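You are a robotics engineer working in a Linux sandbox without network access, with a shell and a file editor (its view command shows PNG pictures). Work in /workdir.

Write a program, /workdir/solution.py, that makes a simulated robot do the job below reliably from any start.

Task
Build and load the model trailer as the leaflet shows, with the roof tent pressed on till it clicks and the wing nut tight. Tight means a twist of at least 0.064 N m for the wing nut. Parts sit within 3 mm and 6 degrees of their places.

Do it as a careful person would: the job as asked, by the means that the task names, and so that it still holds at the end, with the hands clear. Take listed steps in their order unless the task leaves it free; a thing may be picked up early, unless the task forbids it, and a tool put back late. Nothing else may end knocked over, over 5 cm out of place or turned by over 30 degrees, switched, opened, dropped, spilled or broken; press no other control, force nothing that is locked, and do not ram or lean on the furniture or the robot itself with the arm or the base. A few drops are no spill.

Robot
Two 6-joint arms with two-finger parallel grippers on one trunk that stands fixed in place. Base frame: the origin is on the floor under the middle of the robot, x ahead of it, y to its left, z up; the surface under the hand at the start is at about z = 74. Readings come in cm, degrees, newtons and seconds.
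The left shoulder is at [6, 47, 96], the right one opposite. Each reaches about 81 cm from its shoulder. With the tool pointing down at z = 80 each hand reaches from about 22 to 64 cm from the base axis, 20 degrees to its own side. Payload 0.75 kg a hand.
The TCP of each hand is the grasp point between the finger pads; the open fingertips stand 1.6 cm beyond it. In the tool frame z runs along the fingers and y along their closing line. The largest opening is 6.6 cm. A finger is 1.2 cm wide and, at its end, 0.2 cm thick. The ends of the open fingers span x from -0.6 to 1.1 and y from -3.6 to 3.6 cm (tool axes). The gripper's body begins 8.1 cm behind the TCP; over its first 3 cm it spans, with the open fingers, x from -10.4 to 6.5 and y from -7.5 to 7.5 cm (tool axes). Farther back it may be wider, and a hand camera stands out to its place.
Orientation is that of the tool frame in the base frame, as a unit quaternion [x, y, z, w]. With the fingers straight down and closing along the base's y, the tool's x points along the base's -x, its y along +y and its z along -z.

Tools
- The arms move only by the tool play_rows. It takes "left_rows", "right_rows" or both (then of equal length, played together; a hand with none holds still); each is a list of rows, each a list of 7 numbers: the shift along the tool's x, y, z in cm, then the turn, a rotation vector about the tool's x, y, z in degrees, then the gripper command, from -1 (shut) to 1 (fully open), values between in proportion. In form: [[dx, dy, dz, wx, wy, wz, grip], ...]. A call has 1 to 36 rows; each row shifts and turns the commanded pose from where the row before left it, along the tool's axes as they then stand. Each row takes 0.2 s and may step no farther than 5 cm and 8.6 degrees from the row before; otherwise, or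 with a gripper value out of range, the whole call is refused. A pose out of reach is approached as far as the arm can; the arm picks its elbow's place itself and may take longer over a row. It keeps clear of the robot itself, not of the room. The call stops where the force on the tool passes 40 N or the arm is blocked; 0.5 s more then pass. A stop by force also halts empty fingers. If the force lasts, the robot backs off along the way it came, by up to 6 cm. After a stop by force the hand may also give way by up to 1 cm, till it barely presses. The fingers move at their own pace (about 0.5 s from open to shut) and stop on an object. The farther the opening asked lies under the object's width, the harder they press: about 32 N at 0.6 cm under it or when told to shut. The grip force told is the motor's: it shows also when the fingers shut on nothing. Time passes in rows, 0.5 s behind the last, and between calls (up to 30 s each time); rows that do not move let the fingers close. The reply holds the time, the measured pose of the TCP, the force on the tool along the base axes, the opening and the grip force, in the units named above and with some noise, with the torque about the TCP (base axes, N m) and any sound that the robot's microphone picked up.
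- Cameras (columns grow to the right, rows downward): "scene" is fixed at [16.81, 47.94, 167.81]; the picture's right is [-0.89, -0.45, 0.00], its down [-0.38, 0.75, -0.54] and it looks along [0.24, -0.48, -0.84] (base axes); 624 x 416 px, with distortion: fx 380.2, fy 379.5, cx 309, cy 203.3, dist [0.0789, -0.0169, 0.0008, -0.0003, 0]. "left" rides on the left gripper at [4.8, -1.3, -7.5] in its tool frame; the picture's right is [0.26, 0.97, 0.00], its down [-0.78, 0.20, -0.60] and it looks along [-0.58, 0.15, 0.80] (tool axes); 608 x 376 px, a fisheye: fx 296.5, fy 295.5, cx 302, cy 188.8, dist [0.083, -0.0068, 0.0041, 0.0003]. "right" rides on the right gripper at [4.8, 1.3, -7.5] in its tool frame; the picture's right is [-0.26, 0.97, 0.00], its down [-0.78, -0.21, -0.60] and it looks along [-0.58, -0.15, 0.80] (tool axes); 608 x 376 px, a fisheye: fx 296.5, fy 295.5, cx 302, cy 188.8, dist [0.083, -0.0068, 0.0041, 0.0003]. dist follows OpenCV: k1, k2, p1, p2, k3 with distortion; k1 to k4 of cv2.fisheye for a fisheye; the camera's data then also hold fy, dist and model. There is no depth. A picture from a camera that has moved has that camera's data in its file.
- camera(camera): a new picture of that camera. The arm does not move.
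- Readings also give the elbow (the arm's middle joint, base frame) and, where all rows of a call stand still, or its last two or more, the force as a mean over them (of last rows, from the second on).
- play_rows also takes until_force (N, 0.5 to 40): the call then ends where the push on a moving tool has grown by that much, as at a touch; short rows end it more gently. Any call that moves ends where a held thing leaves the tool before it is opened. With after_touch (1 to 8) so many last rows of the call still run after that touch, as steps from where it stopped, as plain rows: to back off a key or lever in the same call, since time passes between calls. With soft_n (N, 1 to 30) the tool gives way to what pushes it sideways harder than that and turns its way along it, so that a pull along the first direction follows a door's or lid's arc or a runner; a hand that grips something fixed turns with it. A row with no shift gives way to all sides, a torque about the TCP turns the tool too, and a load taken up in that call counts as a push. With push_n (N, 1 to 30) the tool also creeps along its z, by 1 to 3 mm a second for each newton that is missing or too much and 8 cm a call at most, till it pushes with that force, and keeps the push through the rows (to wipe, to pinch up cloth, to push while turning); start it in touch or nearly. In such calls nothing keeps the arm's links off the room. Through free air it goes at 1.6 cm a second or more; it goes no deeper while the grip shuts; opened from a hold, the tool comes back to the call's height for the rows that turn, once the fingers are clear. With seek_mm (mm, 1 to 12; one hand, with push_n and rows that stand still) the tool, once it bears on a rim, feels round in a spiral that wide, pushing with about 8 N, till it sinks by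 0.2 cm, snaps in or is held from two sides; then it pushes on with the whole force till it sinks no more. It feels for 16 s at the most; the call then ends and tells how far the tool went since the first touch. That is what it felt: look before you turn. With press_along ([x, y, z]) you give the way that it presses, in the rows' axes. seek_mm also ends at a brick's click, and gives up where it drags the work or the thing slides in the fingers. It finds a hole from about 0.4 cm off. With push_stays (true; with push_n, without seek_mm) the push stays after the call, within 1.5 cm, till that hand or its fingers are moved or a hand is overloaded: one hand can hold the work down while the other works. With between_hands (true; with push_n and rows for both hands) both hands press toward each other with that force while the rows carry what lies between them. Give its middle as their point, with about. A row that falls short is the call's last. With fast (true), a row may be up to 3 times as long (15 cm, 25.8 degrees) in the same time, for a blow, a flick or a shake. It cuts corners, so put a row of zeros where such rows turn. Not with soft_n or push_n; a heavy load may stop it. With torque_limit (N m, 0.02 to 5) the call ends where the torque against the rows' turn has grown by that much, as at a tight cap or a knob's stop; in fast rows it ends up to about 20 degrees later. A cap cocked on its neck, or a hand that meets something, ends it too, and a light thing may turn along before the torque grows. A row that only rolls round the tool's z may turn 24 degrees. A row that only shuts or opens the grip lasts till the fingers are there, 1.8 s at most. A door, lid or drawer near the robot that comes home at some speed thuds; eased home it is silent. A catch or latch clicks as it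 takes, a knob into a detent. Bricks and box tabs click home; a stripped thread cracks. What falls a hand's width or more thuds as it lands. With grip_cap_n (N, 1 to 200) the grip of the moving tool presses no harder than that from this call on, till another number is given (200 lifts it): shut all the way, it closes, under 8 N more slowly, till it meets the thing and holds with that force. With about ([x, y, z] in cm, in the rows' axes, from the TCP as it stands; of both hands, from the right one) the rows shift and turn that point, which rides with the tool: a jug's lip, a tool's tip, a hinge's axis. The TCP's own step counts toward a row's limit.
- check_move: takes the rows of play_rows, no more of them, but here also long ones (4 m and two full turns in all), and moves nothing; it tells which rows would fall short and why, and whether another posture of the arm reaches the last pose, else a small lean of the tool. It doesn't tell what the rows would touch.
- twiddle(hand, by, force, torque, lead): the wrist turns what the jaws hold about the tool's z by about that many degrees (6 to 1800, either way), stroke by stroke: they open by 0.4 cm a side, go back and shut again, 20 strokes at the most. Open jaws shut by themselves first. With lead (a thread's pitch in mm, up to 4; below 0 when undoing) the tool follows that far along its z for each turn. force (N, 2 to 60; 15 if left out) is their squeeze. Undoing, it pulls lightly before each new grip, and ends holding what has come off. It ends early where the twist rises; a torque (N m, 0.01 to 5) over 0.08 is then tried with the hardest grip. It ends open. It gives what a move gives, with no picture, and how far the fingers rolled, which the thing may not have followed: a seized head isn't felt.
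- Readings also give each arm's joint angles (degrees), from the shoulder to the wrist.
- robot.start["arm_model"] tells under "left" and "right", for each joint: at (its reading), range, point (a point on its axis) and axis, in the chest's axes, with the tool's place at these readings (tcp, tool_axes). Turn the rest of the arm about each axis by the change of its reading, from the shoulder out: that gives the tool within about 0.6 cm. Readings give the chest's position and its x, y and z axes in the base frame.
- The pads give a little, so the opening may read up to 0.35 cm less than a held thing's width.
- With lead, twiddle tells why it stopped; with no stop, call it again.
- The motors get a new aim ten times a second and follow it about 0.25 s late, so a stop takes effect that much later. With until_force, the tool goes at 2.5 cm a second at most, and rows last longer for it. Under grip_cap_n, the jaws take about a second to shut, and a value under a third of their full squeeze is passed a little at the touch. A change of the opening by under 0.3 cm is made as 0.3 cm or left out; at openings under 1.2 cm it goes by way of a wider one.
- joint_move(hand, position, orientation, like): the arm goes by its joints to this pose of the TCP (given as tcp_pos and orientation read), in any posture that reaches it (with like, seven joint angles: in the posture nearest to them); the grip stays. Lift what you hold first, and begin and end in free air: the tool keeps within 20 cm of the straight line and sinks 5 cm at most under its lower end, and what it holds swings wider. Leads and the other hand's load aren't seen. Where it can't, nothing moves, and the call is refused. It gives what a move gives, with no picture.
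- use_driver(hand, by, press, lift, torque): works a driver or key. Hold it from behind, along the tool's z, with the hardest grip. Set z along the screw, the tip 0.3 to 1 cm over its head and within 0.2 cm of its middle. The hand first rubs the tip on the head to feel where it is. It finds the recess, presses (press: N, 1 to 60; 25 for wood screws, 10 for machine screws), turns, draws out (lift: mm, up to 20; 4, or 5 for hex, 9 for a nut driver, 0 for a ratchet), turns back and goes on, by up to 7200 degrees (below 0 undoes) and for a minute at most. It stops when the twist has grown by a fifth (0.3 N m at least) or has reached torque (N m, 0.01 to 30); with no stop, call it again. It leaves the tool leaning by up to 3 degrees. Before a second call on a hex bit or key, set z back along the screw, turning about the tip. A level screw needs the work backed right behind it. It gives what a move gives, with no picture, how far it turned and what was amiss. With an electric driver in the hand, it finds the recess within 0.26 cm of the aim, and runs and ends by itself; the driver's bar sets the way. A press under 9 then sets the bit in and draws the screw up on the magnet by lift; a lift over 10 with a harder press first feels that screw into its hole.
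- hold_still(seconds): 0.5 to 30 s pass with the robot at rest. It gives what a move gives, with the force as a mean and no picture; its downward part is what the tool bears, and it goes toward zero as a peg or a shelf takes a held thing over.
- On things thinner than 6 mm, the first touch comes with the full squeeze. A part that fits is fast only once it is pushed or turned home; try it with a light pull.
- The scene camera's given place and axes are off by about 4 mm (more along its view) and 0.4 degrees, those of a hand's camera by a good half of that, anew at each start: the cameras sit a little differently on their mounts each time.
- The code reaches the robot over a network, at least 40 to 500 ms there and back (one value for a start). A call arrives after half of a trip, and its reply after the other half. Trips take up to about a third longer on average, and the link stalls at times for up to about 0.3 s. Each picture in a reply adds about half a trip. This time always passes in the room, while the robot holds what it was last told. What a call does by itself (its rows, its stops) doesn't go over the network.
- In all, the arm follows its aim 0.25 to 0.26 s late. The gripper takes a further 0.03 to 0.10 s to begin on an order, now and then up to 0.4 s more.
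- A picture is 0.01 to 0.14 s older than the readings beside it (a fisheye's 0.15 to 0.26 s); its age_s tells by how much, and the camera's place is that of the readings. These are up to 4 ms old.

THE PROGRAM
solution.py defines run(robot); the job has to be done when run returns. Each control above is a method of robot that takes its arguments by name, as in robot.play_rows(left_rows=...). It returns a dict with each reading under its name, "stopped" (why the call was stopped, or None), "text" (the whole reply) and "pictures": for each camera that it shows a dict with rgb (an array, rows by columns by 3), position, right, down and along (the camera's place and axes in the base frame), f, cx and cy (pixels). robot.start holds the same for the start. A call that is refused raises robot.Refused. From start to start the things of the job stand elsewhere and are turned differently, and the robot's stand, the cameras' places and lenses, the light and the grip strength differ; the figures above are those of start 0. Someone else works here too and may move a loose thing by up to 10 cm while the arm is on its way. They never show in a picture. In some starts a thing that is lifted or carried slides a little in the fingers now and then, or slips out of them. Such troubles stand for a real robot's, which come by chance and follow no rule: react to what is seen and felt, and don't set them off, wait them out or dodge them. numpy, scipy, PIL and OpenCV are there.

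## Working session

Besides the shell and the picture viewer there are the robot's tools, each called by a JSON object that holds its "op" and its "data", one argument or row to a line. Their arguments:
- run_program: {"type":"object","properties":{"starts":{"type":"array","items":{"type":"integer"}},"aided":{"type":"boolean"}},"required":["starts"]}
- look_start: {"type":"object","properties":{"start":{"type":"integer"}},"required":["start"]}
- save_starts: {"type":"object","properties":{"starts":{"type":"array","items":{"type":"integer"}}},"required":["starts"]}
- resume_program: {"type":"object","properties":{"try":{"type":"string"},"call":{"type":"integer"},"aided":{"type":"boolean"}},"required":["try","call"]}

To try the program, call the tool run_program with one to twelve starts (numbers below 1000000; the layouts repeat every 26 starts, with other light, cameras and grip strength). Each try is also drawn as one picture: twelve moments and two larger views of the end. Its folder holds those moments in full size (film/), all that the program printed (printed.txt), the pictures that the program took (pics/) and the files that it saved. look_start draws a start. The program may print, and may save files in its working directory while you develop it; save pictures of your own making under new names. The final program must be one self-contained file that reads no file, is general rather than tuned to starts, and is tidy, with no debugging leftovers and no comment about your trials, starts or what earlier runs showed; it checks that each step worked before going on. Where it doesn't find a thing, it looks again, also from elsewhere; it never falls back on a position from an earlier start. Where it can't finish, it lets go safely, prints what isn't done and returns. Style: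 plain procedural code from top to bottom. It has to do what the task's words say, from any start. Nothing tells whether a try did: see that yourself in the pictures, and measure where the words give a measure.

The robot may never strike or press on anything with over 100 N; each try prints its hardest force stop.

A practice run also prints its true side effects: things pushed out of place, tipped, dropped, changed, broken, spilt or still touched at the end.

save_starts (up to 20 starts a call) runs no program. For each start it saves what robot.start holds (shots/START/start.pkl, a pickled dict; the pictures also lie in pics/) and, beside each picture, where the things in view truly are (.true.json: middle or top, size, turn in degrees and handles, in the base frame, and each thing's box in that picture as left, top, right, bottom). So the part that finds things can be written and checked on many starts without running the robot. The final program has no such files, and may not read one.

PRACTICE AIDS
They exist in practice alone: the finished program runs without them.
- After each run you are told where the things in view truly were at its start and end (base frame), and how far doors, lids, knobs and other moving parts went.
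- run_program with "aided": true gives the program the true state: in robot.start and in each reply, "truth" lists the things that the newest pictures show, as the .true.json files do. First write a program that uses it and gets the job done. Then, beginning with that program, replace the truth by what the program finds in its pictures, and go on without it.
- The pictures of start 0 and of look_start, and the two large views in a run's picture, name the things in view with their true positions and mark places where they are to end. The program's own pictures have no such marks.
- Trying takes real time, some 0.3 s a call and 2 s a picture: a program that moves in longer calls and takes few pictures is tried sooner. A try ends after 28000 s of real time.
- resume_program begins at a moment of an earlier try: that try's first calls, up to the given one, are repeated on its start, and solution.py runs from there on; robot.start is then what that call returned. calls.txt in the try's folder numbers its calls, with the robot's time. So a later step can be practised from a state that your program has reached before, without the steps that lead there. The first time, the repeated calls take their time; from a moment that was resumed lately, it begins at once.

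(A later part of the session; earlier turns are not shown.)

```bash
cd /workdir; ls; ls dev src runs; wc -l src/* dev/*.py; cat src/10_geometry.py
```

```text
dev
lay.py
pics
runs
shots
solution.py
src
start0
v
dev:
__pycache__
calib1.py
cam.py
drv.py
kin.py
meas.py
plan1.pkl
plan1.py
sfm1.pkl
sfm1.py
sfm2.pkl
sfm2.py
sheet.py

runs:
003_start1
004_start0
005_start0
006_start0

src:
10_geometry.py
20_shapes.py
30_vision.py
  121 src/10_geometry.py
   81 src/20_shapes.py
  175 src/30_vision.py
   30 dev/calib1.py
   28 dev/cam.py
   74 dev/drv.py
   42 dev/kin.py
   46 dev/meas.py
   53 dev/plan1.py
   33 dev/sfm1.py
   38 dev/sfm2.py
   15 dev/sheet.py
  736 total
import cv2
import numpy as np
from scipy.ndimage import gaussian_filter1d
from scipy.spatial import ConvexHull
from scipy.spatial.transform import Rotation

# ---------------------------------------------------------------------------------------------
# Frames and cameras. Lengths are in cm, angles in degrees, frames are 4 x 4 matrices.
# ---------------------------------------------------------------------------------------------


def frame(position=(0, 0, 0), rotation=None):
    m = np.eye(4)
    m[:3, 3] = position
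    if rotation is not None:
        m[:3, :3] = rotation
    return m


def turn(axis, angle):
    """The frame turned about the x (0), y (1) or z (2) axis."""
    c, s = np.cos(np.radians(angle)), np.sin(np.radians(angle))
    i, j = (axis + 1) % 3, (axis + 2) % 3
    m = np.eye(4)
    m[i, i], m[i, j], m[j, i], m[j, j] = c, -s, s, c
    return m


def flat(x, y, z, yaw=0.0):
    return frame((x, y, z)) @ turn(2, yaw)


def raised(m, height):
    return frame((0, 0, height)) @ m


def inverse(m):
    return frame(-m[:3, :3].T @ m[:3, 3], m[:3, :3].T)


def carry(m, points):
    return np.asarray(points, float) @ m[:3, :3].T + m[:3, 3]


def from_twist(d):
    return frame(d[:3], Rotation.from_rotvec(np.radians(d[3:])).as_matrix())


def to_twist(m):
    return np.r_[m[:3, 3], np.degrees(Rotation.from_matrix(m[:3, :3]).as_rotvec())]


def gap(a, b):
    """Distance and angle between two frames."""
    d = to_twist(inverse(a) @ b)
    return np.linalg.norm(d[:3]), np.linalg.norm(d[3:])


def blend(a, b, share):
    return a @ from_twist(share * to_twist(inverse(a) @ b))


def yaw_of(m):
    return np.degrees(np.arctan2(m[1, 0] - m[0, 1], m[0, 0] + m[1, 1]))


def tilt_of(m):
    return np.degrees(np.arccos(np.clip(m[2, 2], -1, 1)))


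def unit(v):
    v = np.asarray(v, float)
    return v / (np.linalg.norm(v, axis=-1, keepdims=True) + 1e-12)


def skew(v):
    return np.cross(np.eye(3), v)


def adjoint(m):
    """Turns a small twist given in the frame m into the same motion in m's parent frame."""
    r = m[:3, :3]
    return np.block([[r, np.radians(skew(m[:3, 3]) @ r)], [np.zeros((3, 3)), r]])


def spread(*sigmas):
    return np.diag(np.square(np.array(sigmas, float)))


def to_pixels(lens, p):
    """Pixels of points given in the camera's frame."""
    k = lens["dist"]
    if lens["model"] == "fisheye":
        r = np.hypot(p[..., 0], p[..., 1]) + 1e-9
        t = np.arctan2(r, p[..., 2])
        s = t * (1 + t**2 * (k[0] + t**2 * (k[1] + t**2 * (k[2] + t**2 * k[3])))) / r
        x, y = p[..., 0] * s, p[..., 1] * s
    else:
        depth = np.maximum(p[..., 2], 1e-3)
        a, b = np.clip(p[..., 0] / depth, -1.3, 1.3), np.clip(p[..., 1] / depth, -1.3, 1.3)
        r2 = a * a + b * b
        s = 1 + r2 * (k[0] + r2 * (k[1] + r2 * k[4]))
        x = a * s + 2 * k[2] * a * b + k[3] * (r2 + 2 * a * a)
        y = b * s + 2 * k[3] * a * b + k[2] * (r2 + 2 * b * b)
    return np.stack([lens["f"] * x + lens["cx"], lens["fy"] * y + lens["cy"]], -1)


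def to_rays(lens, pixels):
    """Unit directions, in the camera's frame, of pixels."""
    pixels = np.asarray(pixels, float)
    x, y = (pixels[..., 0] - lens["cx"]) / lens["f"], (pixels[..., 1] - lens["cy"]) / lens["fy"]
    fisheye = lens["model"] == "fisheye"
    k = lens["dist"][:4] if fisheye else (*lens["dist"][:2], lens["dist"][4], 0)
    d = np.hypot(x, y) + 1e-9
    t = d
    for _ in range(12):
        t = d / (1 + t**2 * (k[0] + t**2 * (k[1] + t**2 * (k[2] + t**2 * k[3]))))
    t = t if fisheye else np.arctan(t)
    return np.stack([x / d * np.sin(t), y / d * np.sin(t), np.cos(t)], -1)
```

```bash
cd /workdir; cat src/20_shapes.py; cat src/30_vision.py
```

```text
# ---------------------------------------------------------------------------------------------
# Shapes: each is a set of convex solids and painted outlines, with points along its edges.
# ---------------------------------------------------------------------------------------------


def block(x0, x1, y0, y1, z0, z1, r=0.0):
    """Corners of a box whose edges are rounded by r."""
    low, high = np.minimum([x0, y0, z0], [x1, y1, z1]) + r, np.maximum([x0, y0, z0], [x1, y1, z1]) - r
    signs = np.array([(i, j, k) for i in (-1, 1) for j in (-1, 1) for k in (-1, 1)])
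    bulge = unit([(1, 0, 0), (0, 1, 0), (0, 0, 1), (1, 1, 0), (1, 0, 1), (0, 1, 1)]) if r else np.zeros((1, 3))
    return np.concatenate([np.where(s > 0, high, low) + r * s * bulge for s in signs])


def slab(half_x, half_y, z0, z1, r=0.0):
    return block(-half_x, half_x, -half_y, half_y, z0, z1, r)


def ring(x, y, z, radius, n=16):
    a = np.arange(n) * 2 * np.pi / n
    return np.c_[x + radius * np.cos(a), y + radius * np.sin(a), np.full(n, z)]


def lathe(x, y, profile, n=16):
    """A solid of revolution from (radius, height) pairs."""
    return np.concatenate([ring(x, y, z, radius, n) for radius, z in profile])


def peg(x, y, z, length, radius=0.25):
    return lathe(x, y, [(radius, z), (radius, z + 0.65 * length), (0.3 * radius, z + length)], 10)


def strut(a, b, width, z0, z1):
    side = unit([a[1] - b[1], b[0] - a[0]]) * width / 2
    return np.array([(*(np.array(p) + s * side), z) for p in (a, b) for s in (-1, 1) for z in (z0, z1)])


def circle_mark(x, y, z, radius, n=12):
    points = ring(x, y, z, radius / np.cos(np.pi / n) ** 0.67, n)
    return np.vstack([points, points[:1]]), (0, 0, 1)


def strap_marks(x, width, half_y, z0, z1):
    """Both borders of a strap that runs up one side of a body, over its top and down again."""
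    marks = []
    for at in (x - width / 2, x + width / 2):
        marks.append((np.array([(at, -half_y, z1), (at, half_y, z1)]), (0, 0, 1)))
        marks += [(np.array([(at, s * half_y, z0), (at, s * half_y, z1)]), (0, s, 0)) for s in (-1, 1)]
    return marks


def make_shape(solids, marks=(), screens=(), spacing=0.3):
    """Screens are solids that hide what lies behind them but whose own edges aren't followed."""
    planes, edges, base = [], [], 0
    for index, points in enumerate([*solids, *screens]):
        hull = ConvexHull(points)
        planes.append(np.unique(hull.equations.round(5), axis=0))
        if index >= len(solids):
            continue
        for i, (corners, others) in enumerate(zip(hull.simplices, hull.neighbors)):
            for k, j in enumerate(others):
                n1, n2 = hull.equations[i, :3], hull.equations[j, :3]
                if j > i and n1 @ n2 < 0.9998:
                    edges.append((*(base + np.delete(corners, k)), *n1, *n2, n1 @ n2 < 0.62))
        base += len(points)
    for points, normal in marks:
        edges += [(base + i, base + i + 1, *normal, *normal, True) for i in range(len(points) - 1)]
        base += len(points)
    corners = np.concatenate([*solids, *(points for points, _ in marks)])
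    edges = np.array(edges, float)
    ends = edges[:, :2].astype(int)
    lengths = np.linalg.norm(corners[ends[:, 1]] - corners[ends[:, 0]], axis=1)
    counts = np.maximum(1, np.round(lengths / spacing)).astype(int)
    which = np.repeat(np.arange(len(edges)), counts)
    share = np.concatenate([(np.arange(n) + 0.5) / n for n in counts])[:, None]
    a, b = corners[ends[which, 0]], corners[ends[which, 1]]
    bodies = [*solids, *screens]
    return {"points": a + share * (b - a), "steps": (b - a) / counts[which, None], "sharp": edges[which, 8] > 0,
            "normals": edges[which, 2:8].reshape(-1, 2, 3), "planes": planes, "solids": bodies,
            "bounds": np.array([(p.min(0), p.max(0)) for p in bodies]), "ends": ends[which], "share": share}


# ---------------------------------------------------------------------------------------------
# Fitting a shape to the edges in a picture.
# ---------------------------------------------------------------------------------------------


def make_view(picture, camera):
    """A picture with its gradients; camera is where it was taken from."""
    tone = np.sqrt((picture["rgb"].astype(np.float32) + 4) / 259)
    tone = cv2.GaussianBlur(tone, (0, 0), 0.6)
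    gx, gy = cv2.Scharr(tone, -1, 1, 0) / 32, cv2.Scharr(tone, -1, 0, 1) / 32
    noise = float(np.percentile(np.sqrt((gx * gx + gy * gy).sum(2)), 30))
    return {"lens": picture, "camera": camera, "gx": gx, "gy": gy, "floor": max(0.005, 2.2 * noise), "hand": []}


def in_picture(view, pixels, border=3):
    rows, columns = view["gx"].shape[:2]
    return ((pixels > border) & (pixels < np.array([columns, rows]) - 1 - border)).all(-1)


def hidden(points, eye, blockers):
    """Which points can't be seen from eye. Blockers are (shape, pose, margin)."""
    out = np.zeros(len(points), bool)
    for shape, pose, margin in blockers:
        back = inverse(pose)
        start, end = carry(back, eye), carry(back, points)
        way = end - start
        way[np.abs(way) < 1e-9] = 1e-9
        for (low, high), planes in zip(shape["bounds"], shape["planes"]):
            a, b = (low - abs(margin) - start) / way, (high + abs(margin) - start) / way
            enter, leave = np.minimum(a, b).max(1), np.maximum(a, b).min(1)
            near = np.flatnonzero(~out & (enter < leave) & (enter < 1) & (leave > 0))
            if len(near):
                rate = way[near] @ planes[:, :3].T
                rate[np.abs(rate) < 1e-9] = 1e-9
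                t = (margin - planes[:, 3] - planes[:, :3] @ start) / rate
                enter, leave = np.where(rate < 0, t, 0).max(1), np.where(rate > 0, t, 1).min(1)
                out[near[enter < leave]] = True
    return out


def visible_edges(view, shape, pose, others=(), border=3):
    """Indices of the shape's edge points that show in the view."""
    eye = carry(inverse(pose), view["camera"][:3, 3])
    facing = np.einsum("nij,nj->ni", shape["normals"], unit(eye - shape["points"]))
    shown = np.where(shape["sharp"], facing.max(1) > 0.05, facing[:, 0] * facing[:, 1] < 0)
    local = carry(inverse(view["camera"]) @ pose, shape["points"])
    index = np.flatnonzero(shown & (local[:, 2] > 0.5) & in_picture(view, to_pixels(view["lens"], local), border))
    blockers = [(shape, pose, -0.02), *view["hand"], *others]
    return index[~hidden(carry(pose, shape["points"][index]), view["camera"][:3, 3], blockers)]


def project_edges(view, shape, pose, index):
    """Pixels, edge normals and weights of edge points, and how the pixels move with the pose."""
    seen = inverse(view["camera"]) @ pose
    points = shape["points"][index]
    local = carry(seen, points)
    pixels = to_pixels(view["lens"], local)
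    slide = np.stack([to_pixels(view["lens"], local + 1e-3 * seen[:3, k]) - pixels for k in range(3)], -1) / 1e-3
    along = np.einsum("nij,nj->ni", slide, shape["steps"][index])
    weights = np.minimum(1, np.linalg.norm(along, axis=1) / 4)
    motion = np.concatenate([slide, np.radians(np.cross(points[:, None], slide))], 2)
    return pixels, unit(along[:, ::-1] * [-1, 1]), weights, motion


def edge_peaks(view, pixels, normals, reach):
    """Offsets along each normal at which the picture has a like-running edge, and their clearness."""
    offsets = np.arange(-reach, reach + 0.1, 0.5)
    tangents = normals[:, ::-1] * [1, -1]
    gx = gy = 0
    for side in (-1.2, 0, 1.2):
        at = (pixels + side * tangents)[:, None] + offsets[:, None] * normals[:, None]
        at = at.astype(np.float32)
        gx = gx + cv2.remap(view["gx"], at, None, cv2.INTER_CUBIC) / 3
        gy = gy + cv2.remap(view["gy"], at, None, cv2.INTER_CUBIC) / 3
    nx, ny = normals[:, 0, None, None], normals[:, 1, None, None]
    across, along = np.linalg.norm(gx * nx + gy * ny, axis=2), np.linalg.norm(gx * ny - gy * nx, axis=2)
    before, here, after = across[:, :-2], across[:, 1:-1], across[:, 2:]
    clear = np.clip((here - 0.6 * view["floor"]) / (2 * view["floor"]), 0, 1)
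    clear *= (here >= before) & (here > after) & (along[:, 1:-1] < 0.5 * here)
    shift = 0.25 * (before - after) / np.minimum(before - 2 * here + after, -1e-9)
    return offsets[1:-1] + np.clip(shift, -0.25, 0.25), clear


def pull_to_peaks(places, clear, at, width):
    """For each edge point, the nearby peak that it is drawn to and how surely it belongs there."""
    pull = clear * np.exp(-0.5 * ((places - at[:, None]) / width) ** 2)
    total = pull.sum(1)
    return (pull * places).sum(1) / (total + 1e-9), total / (total + 0.15)


def best_guess(score, count, rounds):
    """Searches the unit normal space for the highest score(samples, round)."""
    random = np.random.default_rng(0)
    samples = random.normal(size=(count, 6)) * np.linspace(0, 1.3, count)[:, None] ** 0.5
    for step in range(rounds):
        order = np.argsort(-score(samples, step))
        elite = samples[order[:count // 25]]
        fresh = elite[np.arange(count - len(elite)) % len(elite)]
        fresh = fresh + random.multivariate_normal(np.zeros(6), 0.2 * np.cov(elite.T) + 1e-5 * np.eye(6), len(fresh))
        samples = np.vstack([elite, fresh])
    return samples[0]


def edge_maps(view):
    """For each of eight edge directions, every pixel's distance from such an edge."""
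    if "maps" not in view:
        pick = (view["gx"] ** 2 + view["gy"] ** 2).argmax(2)[..., None]
        gx, gy = (np.take_along_axis(view[key], pick, 2)[..., 0] for key in ("gx", "gy"))
        scale = 100 / view["floor"]
        edges = cv2.Canny((gx * scale).astype(np.int16), (gy * scale).astype(np.int16), 70, 130, L2gradient=True) > 0
        angle = np.arctan2(gy, gx)
        view["maps"] = np.array([cv2.distanceTransform(
            (~(edges & (np.abs(np.cos(angle - k * np.pi / 8)) > 0.95))).astype(np.uint8), cv2.DIST_L2, 3)
            for k in range(8)])
    return view["maps"]


def search_pose(view, shape, pose, doubt, others=()):
    """The pose within doubt (a covariance in the shape's frame) that best meets the picture's edges."""
    index = visible_edges(view, shape, pose, others)
    if len(index) < 10:
        return pose
    index = index[np.random.default_rng(0).permutation(len(index))[:350]]
    pixels, normals, weights, motion = project_edges(view, shape, pose, index)
    root = np.linalg.cholesky(doubt + 1e-10 * np.eye(6))
    motion = (motion @ root).reshape(-1, 6).astype(np.float32)
    maps = edge_maps(view)
    channel = np.round(np.arctan2(normals[:, 1], normals[:, 0]) * 8 / np.pi).astype(int) % 8
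    widths = np.geomspace(np.clip(np.sqrt((motion**2).sum(1).mean()) / 3, 1.5, 5), 1.0, 7)

    def score(samples, step):
        at = pixels.astype(np.float32) + (samples.astype(np.float32) @ motion.T).reshape(len(samples), -1, 2)
        at = np.clip((at + 0.5).astype(np.int32), 0, [maps.shape[2] - 1, maps.shape[1] - 1])
        near = 1 / (1 + (maps[channel, at[..., 1], at[..., 0]] / widths[step]) ** 2)
        return near @ weights / weights.sum() - 0.004 * (samples**2).sum(1)

    return pose @ from_twist(root @ best_guess(score, 1500, len(widths)))


def refine_pose(view, shape, pose, guess, doubt, others=()):
    """Settles the pose on the nearest edges. Gives it with the share and number of edge points that
    found an edge, and the information (inverse covariance) that the picture holds about it."""
    prior = np.linalg.inv(doubt + 1e-10 * np.eye(6))
    fit = {"pose": pose, "match": 0.0, "count": 0.0, "info": np.zeros((6, 6)), "slope": np.zeros(6)}
    for widths in ((2.0, 1.6, 1.3, 1.0), (1.0, 0.8, 0.7, 0.7, 0.7)):
        index = visible_edges(view, shape, pose, others)
        if len(index) < 6:
            break
        pixels, normals, weights, motion = project_edges(view, shape, pose, index)
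        rows = np.einsum("ni,nij->nj", normals, motion)
        places, clear = edge_peaks(view, pixels, normals, 6)
        strayed, move = to_twist(inverse(guess) @ pose), np.zeros(6)
        for width in widths:
            target, sure = pull_to_peaks(places, clear, rows @ move, width)
            weighted = rows.T * (weights * sure / (1.6 * width) ** 2)
            move = np.linalg.solve(weighted @ rows + prior, weighted @ target - prior @ strayed)
        pose = pose @ from_twist(move)
        hit = ((np.abs(places - (rows @ move)[:, None]) < 1.0) * np.minimum(1, 3 * clear)).max(1)
        fit = {"pose": pose, "match": hit @ weights / weights.sum(), "count": hit @ weights,
               "info": weighted @ rows, "slope": weighted @ (target - rows @ move)}
    return fit


def fit_pose(view, shape, guess, doubt, others=()):
    """The best of a fit from the guess itself and one from a search around it."""
    fits = [refine_pose(view, shape, pose, guess, doubt, others)
            for pose in (guess, search_pose(view, shape, guess, doubt, others))]
    prior = np.linalg.inv(doubt + 1e-10 * np.eye(6))
    for fit in fits:
        strayed = to_twist(inverse(guess) @ fit["pose"])
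        fit["strayed"] = float(np.sqrt(strayed @ prior @ strayed))
        fit["doubt"] = np.linalg.inv(fit["info"] + prior)
    return max(fits, key=lambda fit: fit["match"] - 0.003 * fit["strayed"] ** 2)
```

```bash
cd /workdir; cat dev/kin.py dev/cam.py dev/drv.py dev/meas.py dev/sheet.py; cat solution.py; cat lay.py
```

```text
import numpy as np
from scipy.spatial.transform import Rotation as Ro
SH={'left':np.array([6,47,96.]),'right':np.array([6,-47,96.])}
SG={'left':-1,'right':1}
L1=np.hypot(30,6); OFF=np.arctan2(6,30); L2=30.; L3=20.
def rx(a): c,s=np.cos(a),np.sin(a); return np.array([[1,0,0],[0,c,-s],[0,s,c]])
def ry(a): c,s=np.cos(a),np.sin(a); return np.array([[c,0,s],[0,1,0],[-s,0,c]])
def rz(a): c,s=np.cos(a),np.sin(a); return np.array([[c,-s,0],[s,c,0],[0,0,1]])
def T(R=np.eye(3),p=(0,0,0)):
    M=np.eye(4);M[:3,:3]=R;M[:3,3]=p;return M
def inv(M): return T(M[:3,:3].T,-M[:3,:3].T@M[:3,3])
def fk(h,q):
    s=SG[h];q=np.radians(q)
    A=rz(s*q[0]); e=SH[h]+A@ry(q[1]+OFF)@[0,0,L1]
    B=A@ry(q[1]+q[2]); w=e+B@[0,0,L2]
    R=B@rz(s*q[3])@ry(q[4])@rz(s*q[5])
    return T(R,w+R@[0,0,L3])
def ik(h,M):
    s=SG[h];w=M[:3,3]-L3*M[:3,2]-SH[h]
    az=np.arctan2(w[1],w[0]);r=np.hypot(w[0],w[1]);d=np.linalg.norm(w)
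    c=(d*d-L1*L1-L2*L2)/(2*L1*L2)
    if abs(c)>1: return None
    b=np.arccos(c)
    u=np.arctan2(r,w[2])-np.arctan2(L2*np.sin(b),L1+L2*np.cos(b))
    q1=u-OFF;q2=b+OFF
    W=(rz(az)@ry(q1+q2)).T@M[:3,:3]
    q4=np.arccos(np.clip(W[2,2],-1,1));q3=np.arctan2(W[1,2],W[0,2]);q5=np.arctan2(W[2,1],-W[2,0])
    return np.degrees([s*az,q1,q2,s*q3,q4,s*q5])
def q6(r,h): return np.delete(r[h+'_joint angles'],2)
def pose(r,h): return T(Ro.from_quat(r[h+'_orientation']).as_matrix(),r[h+'_tcp_pos'])
DOWN=np.diag([-1.,1,-1])
if __name__=='__main__':
    import pickle
    for s in range(0,26,5):
        d=pickle.load(open(f'../shots/{s}/start.pkl','rb'))
        for h in SH:
            m=d['arm_model'][h];q=np.delete(m['at'],2);M=fk(h,q);P=pose(d,h)
            print(s,h,(M[:3,3]-P[:3,3]).round(2),np.degrees(Ro.from_matrix(M[:3,:3]@P[:3,:3].T).as_rotvec()).round(2),(ik(h,P)-q).round(2))
            c=d['pictures'][h] if 'pictures' in d else d[h]
            C=T(np.array([c['right'],c['down'],c['along']]).T,c['position'])
            X=inv(P)@C
            print('     cam',X[:3,3].round(2),X[:3,2].round(3),X[:3,0].round(3),c['f'],c['fy'],c['cx'],c['cy'],c['dist'],c['rgb'].shape)
import numpy as np,cv2
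from kin import *
def campose(c): 
    R=np.array([c['right'],c['down'],c['along']]).T;u,_,v=np.linalg.svd(R)
    return T(u@v,c['position'])
def proj(c,P):
    P=np.asarray(P,float);k=c['dist']
    if c['model']=='fisheye':
        r=np.hypot(P[...,0],P[...,1])+1e-12;t=np.arctan2(r,P[...,2]);t2=t*t
        s=t*(1+t2*(k[0]+t2*(k[1]+t2*(k[2]+t2*k[3]))))/r;x=P[...,0]*s;y=P[...,1]*s
    else:
        a=P[...,0]/P[...,2];b=P[...,1]/P[...,2];r2=a*a+b*b;s=1+r2*(k[0]+r2*(k[1]+r2*k[4]))
        x=a*s+2*k[2]*a*b+k[3]*(r2+2*a*a);y=b*s+k[2]*(r2+2*b*b)+2*k[3]*a*b
    return np.stack([c['f']*x+c['cx'],c['fy']*y+c['cy']],-1)
def rays(c,uv):
    uv=np.asarray(uv,float);x=(uv[...,0]-c['cx'])/c['f'];y=(uv[...,1]-c['cy'])/c['fy'];k=c['dist'];d=np.hypot(x,y)+1e-12;t=d.copy()
    if c['model']=='fisheye':
        for _ in range(12): t2=t*t;t=d/(1+t2*(k[0]+t2*(k[1]+t2*(k[2]+t2*k[3]))))
        return np.stack([x/d*np.sin(t),y/d*np.sin(t),np.cos(t)],-1)
    for _ in range(12): t2=t*t;t=d/(1+t2*(k[0]+t2*(k[1]+t2*k[4])))
    v=np.stack([x/d*t,y/d*t,np.ones_like(t)],-1);return v/np.linalg.norm(v,axis=-1,keepdims=True)
def tf(M,P): return np.asarray(P,float)@M[:3,:3].T+M[:3,3]
def expm(d): return T(Ro.from_rotvec(d[3:]).as_matrix(),d[:3])
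def logm(M): return np.r_[M[:3,3],Ro.from_matrix(M[:3,:3]).as_rotvec()]
def ortho(c,C,O,U,V,nu,nv,rgb=None):
    i,j=np.meshgrid(np.arange(nu),np.arange(nv));P=np.array(O)+i[...,None]*np.array(U)+j[...,None]*np.array(V)
    Q=tf(inv(C),P);uv=proj(c,Q).astype(np.float32);uv[Q[...,2]<0.5]=-9
    return cv2.remap(c['rgb'] if rgb is None else rgb,uv[...,0],uv[...,1],cv2.INTER_CUBIC)
import pickle, time, numpy as np
from kin import *
class Log:
    """wraps the robot and keeps every call and reply"""
    def __init__(s,robot):
        s.r=robot; s.start=robot.start; s.Refused=robot.Refused; s.n=0
        s.f=open('log.pkl','wb'); pickle.dump(('start',{},robot.start),s.f); s.f.flush()
    def __getattr__(s,name):
        def call(**k):
            try: r=getattr(s.r,name)(**k)
            except s.r.Refused as e:
                pickle.dump((name,k,{'refused':str(e)}),s.f); s.f.flush(); raise
            s.n+=1
            pickle.dump((name,k,r),s.f); s.f.flush(); return r
        return call
def load(path):
    out=[]
    with open(path,'rb') as f:
        while True:
            try: out.append(pickle.load(f))
            except EOFError: return out
def row(A,B,g):
    D=inv(A)@B
    return [float(x) for x in D[:3,3]]+[float(x) for x in np.degrees(Ro.from_matrix(D[:3,:3]).as_rotvec())]+[float(g)]
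def lerp(A,B,t):
    return T(A[:3,:3]@Ro.from_rotvec(t*Ro.from_matrix(A[:3,:3].T@B[:3,:3]).as_rotvec()).as_matrix(),A[:3,3]*(1-t)+B[:3,3]*t)
def gap(A,B):
    return np.linalg.norm(A[:3,3]-B[:3,3]),np.degrees(Ro.from_matrix(A[:3,:3].T@B[:3,:3]).magnitude())
def line(A,B,step=4.5,ang=8):
    d,a=gap(A,B);n=int(max(1,np.ceil(d/step),np.ceil(a/ang)))
    return [lerp(A,B,(i+1)/n) for i in range(n)]
def jline(h,A,B,step=4.5,ang=8):
    qa,qb=ik(h,A),ik(h,B);n=1
    while True:
        P=[fk(h,qa+(qb-qa)*i/n) for i in range(n+1)]
        if all(d<=step and a<=ang for d,a in (gap(P[i],P[i+1]) for i in range(n))): return P[1:]
        n+=1
def ori(yaw,tilt=0,az=0):
    a=np.radians(az)
    return rz(a)@ry(-np.radians(tilt))@rz(-a)@rz(np.radians(yaw))@DOWN
def okq(q,m=0):
    return q is not None and -100<q[1]<67 and 22<q[2]<172 and abs(q[3])<100 and 12<q[4]<122 and abs(q[5])<170
def camT(h): 
    s=SG[h]
    r=np.array([-0.256*s,0.967,0]);a=np.array([-0.577,-0.153*s,0.802]);r/=np.linalg.norm(r);a-=r*(r@a);a/=np.linalg.norm(a)
    return T(np.array([r,np.cross(a,r),a]).T,[4.8,1.28*s,-7.47])
class Arm:
    def __init__(s,robot):
        s.robot=robot;s.r=robot.start;s.cmd={h:pose(s.r,h) for h in SH};s.g={h:1 for h in SH}
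    def play(s,h,P,g=None,**k):
        if g is not None: s.g[h]=g
        for i in range(0,len(P),36):
            rows=[];A=s.cmd[h]
            for B in P[i:i+36]: rows.append(row(A,B,s.g[h]));A=B
            s.r=s.robot.play_rows(**{h+'_rows':rows},**k);s.cmd[h]=A
            if s.r['stopped']: print('STOP',s.r['stopped']);s.cmd[h]=pose(s.r,h);break
        return s.r
    def go(s,h,M,g=None,step=4.5,**k): return s.play(h,line(s.cmd[h],M,step),g,**k)
    def jgo(s,h,M,g=None): return s.play(h,jline(h,s.cmd[h],M),g)
    def err(s,h):
        M=pose(s.r,h);C=s.cmd[h]
        return (M[:3,3]-C[:3,3]).round(2),np.degrees(Ro.from_matrix(M[:3,:3]@C[:3,:3].T).as_rotvec()).round(1)
OFF0={'right':np.array([0.24,-0.18,-0.02,-1.51,1.94,-0.06]),'left':np.array([-0.82,-0.85,0.3,2.92,0.95,3.23])}
def c0(h,M,shift=(-.15,-.15,0)):
    M=M.copy();M[:3,3]+=shift;q=ik(h,M);assert q is not None,M;return fk(h,q-OFF0[h])
def viewpose(h,tgt,frm,d,n=4000,seed=0):
    rng=np.random.default_rng(seed);best=None;frm=np.array(frm)/np.linalg.norm(frm);C=camT(h)
    for a in np.arange(0,360,10):
        z=-frm;x=np.cross(z,[0.01,0.02,1]);x/=np.linalg.norm(x);R=np.array([x,np.cross(z,x),z]).T@rz(np.radians(a))@rx(-0.15)
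        M=T(R,np.array(tgt)+frm*d)@inv(C);q=ik(h,M)
        if q is not None and -100<q[1]<67 and 22<q[2]<172 and 10<q[4]<122 and abs(q[5])<170 and abs(q[3])<150:
            s=M[2,2]+abs(q[3])/300
            if best is None or s<best[0]:best=(s,M,q)
    return best
from drv import *;from cam import *
np.set_printoptions(suppress=True,linewidth=200,precision=2)
V,X,mask=pickle.load(open('sfm2.pkl','rb'));V={v['i']:v for v in V}
G=expm(np.array([-1.336,-0.13,1.123,0.004,0.011,0.011]))
for v in V.values(): v['W']=G@v['Cb']
def tri(obs):
    A=np.zeros((3,3));b=np.zeros(3)
    for i,u in obs:
        d=V[i]['W'][:3,:3]@rays(V[i]['c'],u);M=np.eye(3)-np.outer(d,d);A+=M;b+=M@V[i]['W'][:3,3]
    p=np.linalg.solve(A,b);return p,[round(float(np.linalg.norm(proj(V[i]['c'],tf(inv(V[i]['W']),p))-u)),1) for i,u in obs]
if __name__=='__main__':
    o={3:(0,0),4:(972,0),5:(0,601),13:(972,601),2:(0,1202),1:(972,1202)}
    f=lambda *a:[(i,(np.array([x,y])-o[i]+.5)/1.6-.5) for i,x,y in a]
    for ob in [f((4,1275,52),(5,359,1040)),f((4,1359,52),(5,436,1037)),f((4,1566,68),(5,627,1022)),f((4,1650,82),(5,706,1015),(3,675,19)),f((4,1269,179),(5,378,1141),(3,407,23)),f((5,703,1122),(3,647,100)),f((4,1281,482),(3,349,249),(13,1457,942)),f((4,1577,505),(3,567,317)),f((4,1288,554),(3,336,318),(13,1480,1051)),f((4,1349,563),(3,382,334),(13,1558,1037)),f((4,1496,574),(3,492,368)),f((4,1557,576),(3,540,382)),f((4,1217,241),(3,353,63),(13,1322,663))]:
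        print(*tri(ob))
def gridded(i,O,U,Vv,ru,rv,px=30,g=.6,lab=None,W=None,c=None):
    """ortho view of plane O+u*U+v*V, u to the right, v upward"""
    U=np.array(U,float);Vv=np.array(Vv,float);nu=int((ru[1]-ru[0])*px);nv=int((rv[1]-rv[0])*px)
    im=ortho(c or V[i]['c'],V[i]['W'] if W is None else W,np.array(O)+ru[0]*U+rv[1]*Vv,U/px,-Vv/px,nu,nv)
    im=np.ascontiguousarray((255*(im/255.)**g).astype(np.uint8)[:,:,::-1]);ov=im.copy()
    for u in range(int(np.ceil(ru[0])),int(ru[1])+1):
        x=int(round((u-ru[0])*px));cv2.line(ov,(x,0),(x,nv),(255,255,0),1)
    for v in range(int(np.ceil(rv[0])),int(rv[1])+1):
        y=int(round((rv[1]-v)*px));cv2.line(ov,(0,y),(nu,y),(255,255,0),1)
    im=cv2.addWeighted(im,.8,ov,.2,0)
    for u in range(int(np.ceil(ru[0])),int(ru[1])+1): cv2.putText(im,str(u),(int((u-ru[0])*px)-6,nv-4),0,.4,(0,0,255),1)
    for v in range(int(np.ceil(rv[0])),int(rv[1])+1): cv2.putText(im,str(v),(1,int((rv[1]-v)*px)+4),0,.4,(0,0,255),1)
    cv2.putText(im,str(lab or i),(22,16),0,.6,(0,255,255),2);return im
def tile(ims,cols,out='../v/a.png'):
    h=max(i.shape[0] for i in ims);w=max(i.shape[1] for i in ims)
    ims=[np.pad(i,((0,h-i.shape[0]+2),(0,w-i.shape[1]+2),(0,0))) for i in ims]
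    while len(ims)%cols:ims.append(ims[0]*0)
    cv2.imwrite(out,np.vstack([np.hstack(ims[i:i+cols]) for i in range(0,len(ims),cols)]))
def zoom(i,P,half=4,n=380,g=.7,W=None,c=None,up=(0,0,1)):
    W=V[i]['W'] if W is None else W;d=np.array(P)-W[:3,3];d/=np.linalg.norm(d);u=np.cross(d,up);u/=np.linalg.norm(u);v=np.cross(u,d)
    return gridded(i,P,u,v,(-half,half),(-half,half),n/2/half,g,lab='%s e%d'%(i,-np.degrees(np.arcsin(d[2]))),W=W,c=c)
MOUNT0={'right':np.r_[0.11,0.12,0.16,np.radians([-0.2,0.06,0.02])],'left':np.r_[-0.04,0.03,-0.44,np.radians([-0.07,0.2,0.11])]}
def views0(run):
    out=[];last=None
    for n,k,r in load(f'../runs/{run}/log.pkl'):
        if n=='camera':
            h=k['camera'];c=r['pictures'][h];v=dict(h=h,c=c,r=last)
            v['tool']={a:fk(a,ik(a,pose(last,a))+OFF0[a]) for a in SH}
            v['W']=campose(c) if h=='scene' else v['tool'][h]@inv(pose(last,h))@campose(c)@expm(MOUNT0[h]);out.append(v)
        elif 'time' in r:last=r
    return out
import sys,cv2,numpy as np
from drv import load
def pics(log):
    return [(k['camera'],r['pictures'][k['camera']]) for n,k,r in log if n=='camera']
def sheet(ims,out,cols=3,labels=None,s=1):
    o=[]
    for i,im in enumerate(ims):
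        im=cv2.resize(np.ascontiguousarray(im[:,:,::-1]),(int(608*s),int(376*s)),interpolation=cv2.INTER_CUBIC)
        cv2.putText(im,str(labels[i] if labels is not None else i),(4,18),0,0.6,(0,255,255),2);o.append(im)
    while len(o)%cols:o.append(o[0]*0)
    cv2.imwrite(out,np.vstack([np.hstack(o[i:i+cols]) for i in range(0,len(o),cols)]))
def gam(im,g=0.6): return (255*(im/255.)**g).astype(np.uint8)
if __name__=='__main__':
    P=pics(load(f'../runs/{sys.argv[1]}/log.pkl'));idx=eval(sys.argv[2]);idx=[i for i in idx if i<len(P)]
    sheet([gam(P[i][1]['rgb'],.7) for i in idx],'../v/a.png',int(sys.argv[3]),idx,float(sys.argv[4]) if len(sys.argv)>4 else 1)
import sys; sys.path.insert(0,'/workdir/dev')
from drv import *
np.set_printoptions(suppress=True,linewidth=200,precision=2)
def run(robot):
    robot=Log(robot);A=Arm(robot);R='right';L='left'
    def go(h,R_,p,g=None,step=4.5,**k):
        r=A.go(h,c0(h,T(R_,p)),g,step,**k);print(h,p,*A.err(h),r[h+'_wrist_force'],r[h+'_gripper_width'],r['stopped']);return r
    def look(tgt,frm,d):
        b=viewpose(L,tgt,frm,d)
        if b is None: print('no view',frm);return
        A.jgo(L,c0(L,b[1]));A.play(L,[A.cmd[L]]);robot.camera(camera=L)
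    A.jgo(L,T(ori(0),[28,30,100]))
    go(R,ori(0),[41.5,-20.5,90],-1);go(R,ori(0),[41.5,-20.5,82.4],-1,2);A.play(R,[A.cmd[R]]);robot.camera(camera=R)
    r=go(R,ori(0),[45.5,-20.5,82.4],-1,.4,until_force=22);print(r['text']);robot.camera(camera=R)
    go(R,ori(0),[41,-20.5,83]);go(R,ori(0),[41,-20.5,92]);robot.camera(camera='scene')
    # small steps
    base=c0(R,T(ori(0),[40,-12,90]));A.go(R,base);A.play(R,[base]*2)
    for ax in range(3):
        for s in [.1,.2,.3,.5,.7,.5,.3,.1,0,-.2,-.5,0]:
            M=base.copy();M[ax,3]+=s;A.play(R,[M]);print(ax,s,*A.err(R),(q6(A.r,R)-ik(R,M)).round(2),A.r['right_wrist_force'])
    # gripper views
    go(R,ori(0),[36,-5,100],1)
    for frm in([0,1,0.1],[-1,1,-.1],[1,1.2,0]): look([36,-5,105],frm,24)
    go(R,ori(90),[36,-5,100],1);look([36,-5,105],[0,1,.1],24)
    go(R,ori(-90),[36,-5,100],-1);look([36,-5,105],[0,1,.1],24)
    A.jgo(L,T(ori(0),[28,30,100]))
    # finger pictures
    for g in(-1,-.6,0,.5,1):
        A.play(R,[A.cmd[R]]*3,g);A.play(L,[A.cmd[L]]*3,g);robot.camera(camera=R);robot.camera(camera=L)
    # long panel
    O=ori(-90)
    go(R,O,[33.5,-16.8,85],-.2);go(R,O,[33.5,-16.8,78.6],None,1.5);A.play(R,[A.cmd[R]]);robot.camera(camera=R)
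    r=A.play(R,[A.cmd[R]]*3,-1);print(r['text']);robot.camera(camera=R)
    go(R,O,[33.5,-16.8,81],None,.5);go(R,O,[33.5,-16.8,90]);robot.camera(camera=R)
    go(R,ori(0),[36,-5,98]);robot.camera(camera=R);look([36,-5,96],[0,1,0],18);look([40,-5,96],[0,1,-.2],15)
    A.jgo(L,T(ori(0),[28,30,100]))
    go(R,O,[33.5,-16.8,85]);robot.camera(camera=R);go(R,O,[33.5,-16.8,78.5],None,.5);A.play(R,[A.cmd[R]]*3,-.2);go(R,O,[33.5,-16.8,92]);robot.camera(camera=R)
    # hoop
    go(R,O,[43,-32.3,92]);go(R,O,[43,-32.3,83.8],None,1.5);A.play(R,[A.cmd[R]]);robot.camera(camera=R)
    r=A.play(R,[A.cmd[R]]*3,-1);robot.camera(camera=R)
    go(R,O,[43,-32.3,86],None,.5);go(R,O,[43,-32.3,97]);robot.camera(camera=R)
    go(R,ori(0),[36,-5,102]);robot.camera(camera=R);look([36,-5,96],[0,1,0],18);look([40,-5,94],[0,1,-.1],15)
    A.jgo(L,T(ori(0),[28,30,100]))
    go(R,O,[43,-32.3,97]);go(R,O,[43,-32.3,86]);robot.camera(camera=R);go(R,O,[43,-32.3,83.7],None,.5);A.play(R,[A.cmd[R]]*3,-.2);go(R,O,[43,-32.3,92]);robot.camera(camera=R)
    # rack
    go(R,O,[51.5,-35.8,92]);go(R,O,[51.5,-35.8,77.7],-.4,1.5);robot.camera(camera=R)
    r=A.play(R,[A.cmd[R]]*3,-1);print(r['text']);go(R,O,[51.5,-35.8,80],None,.5);robot.camera(camera=R);go(R,O,[51.5,-35.8,92]);robot.camera(camera=R)
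    go(R,O,[38,-8,100]);go(R,ori(0),[38,-8,102]);robot.camera(camera=R);look([38,-3,100],[0,1,0],22);look([38,-3,100],[0,1,-.5],22)
import json,pickle,collections
names=collections.Counter()
for s in range(26):
    T={}
    for c in ['scene','left','right']:
        for t in json.load(open(f'shots/{s}/pics/000_{c}.true.json'))['things']:
            T[(t['name'],tuple(t['centre']))]=t
    for k in T: names[k[0]]+=1
    r=[t for t in T.values() if t['name']=='roof rack']
    o=(r[0]['centre'][0]-56.5,r[0]['centre'][1]+35.8) if r else (0,0)
    out=[]
    for k in sorted(T):
        t=T[k]
        if t['yaw']==-90 and t['tilt']==0 and t['name'] in('long side panel','short end panel','rack hoop','roof rack'): continue
        out.append('%s(%.0f,%.0f,%.1f y%d%s)'%(t['name'].split()[-1],t['centre'][0],t['centre'][1],t['foot_top_z'][0],t['yaw'],' T%d'%t['tilt'] if t['tilt'] else ''))
    print(s,'off %.1f %.1f'%o,' '.join(out))
print(names)
```

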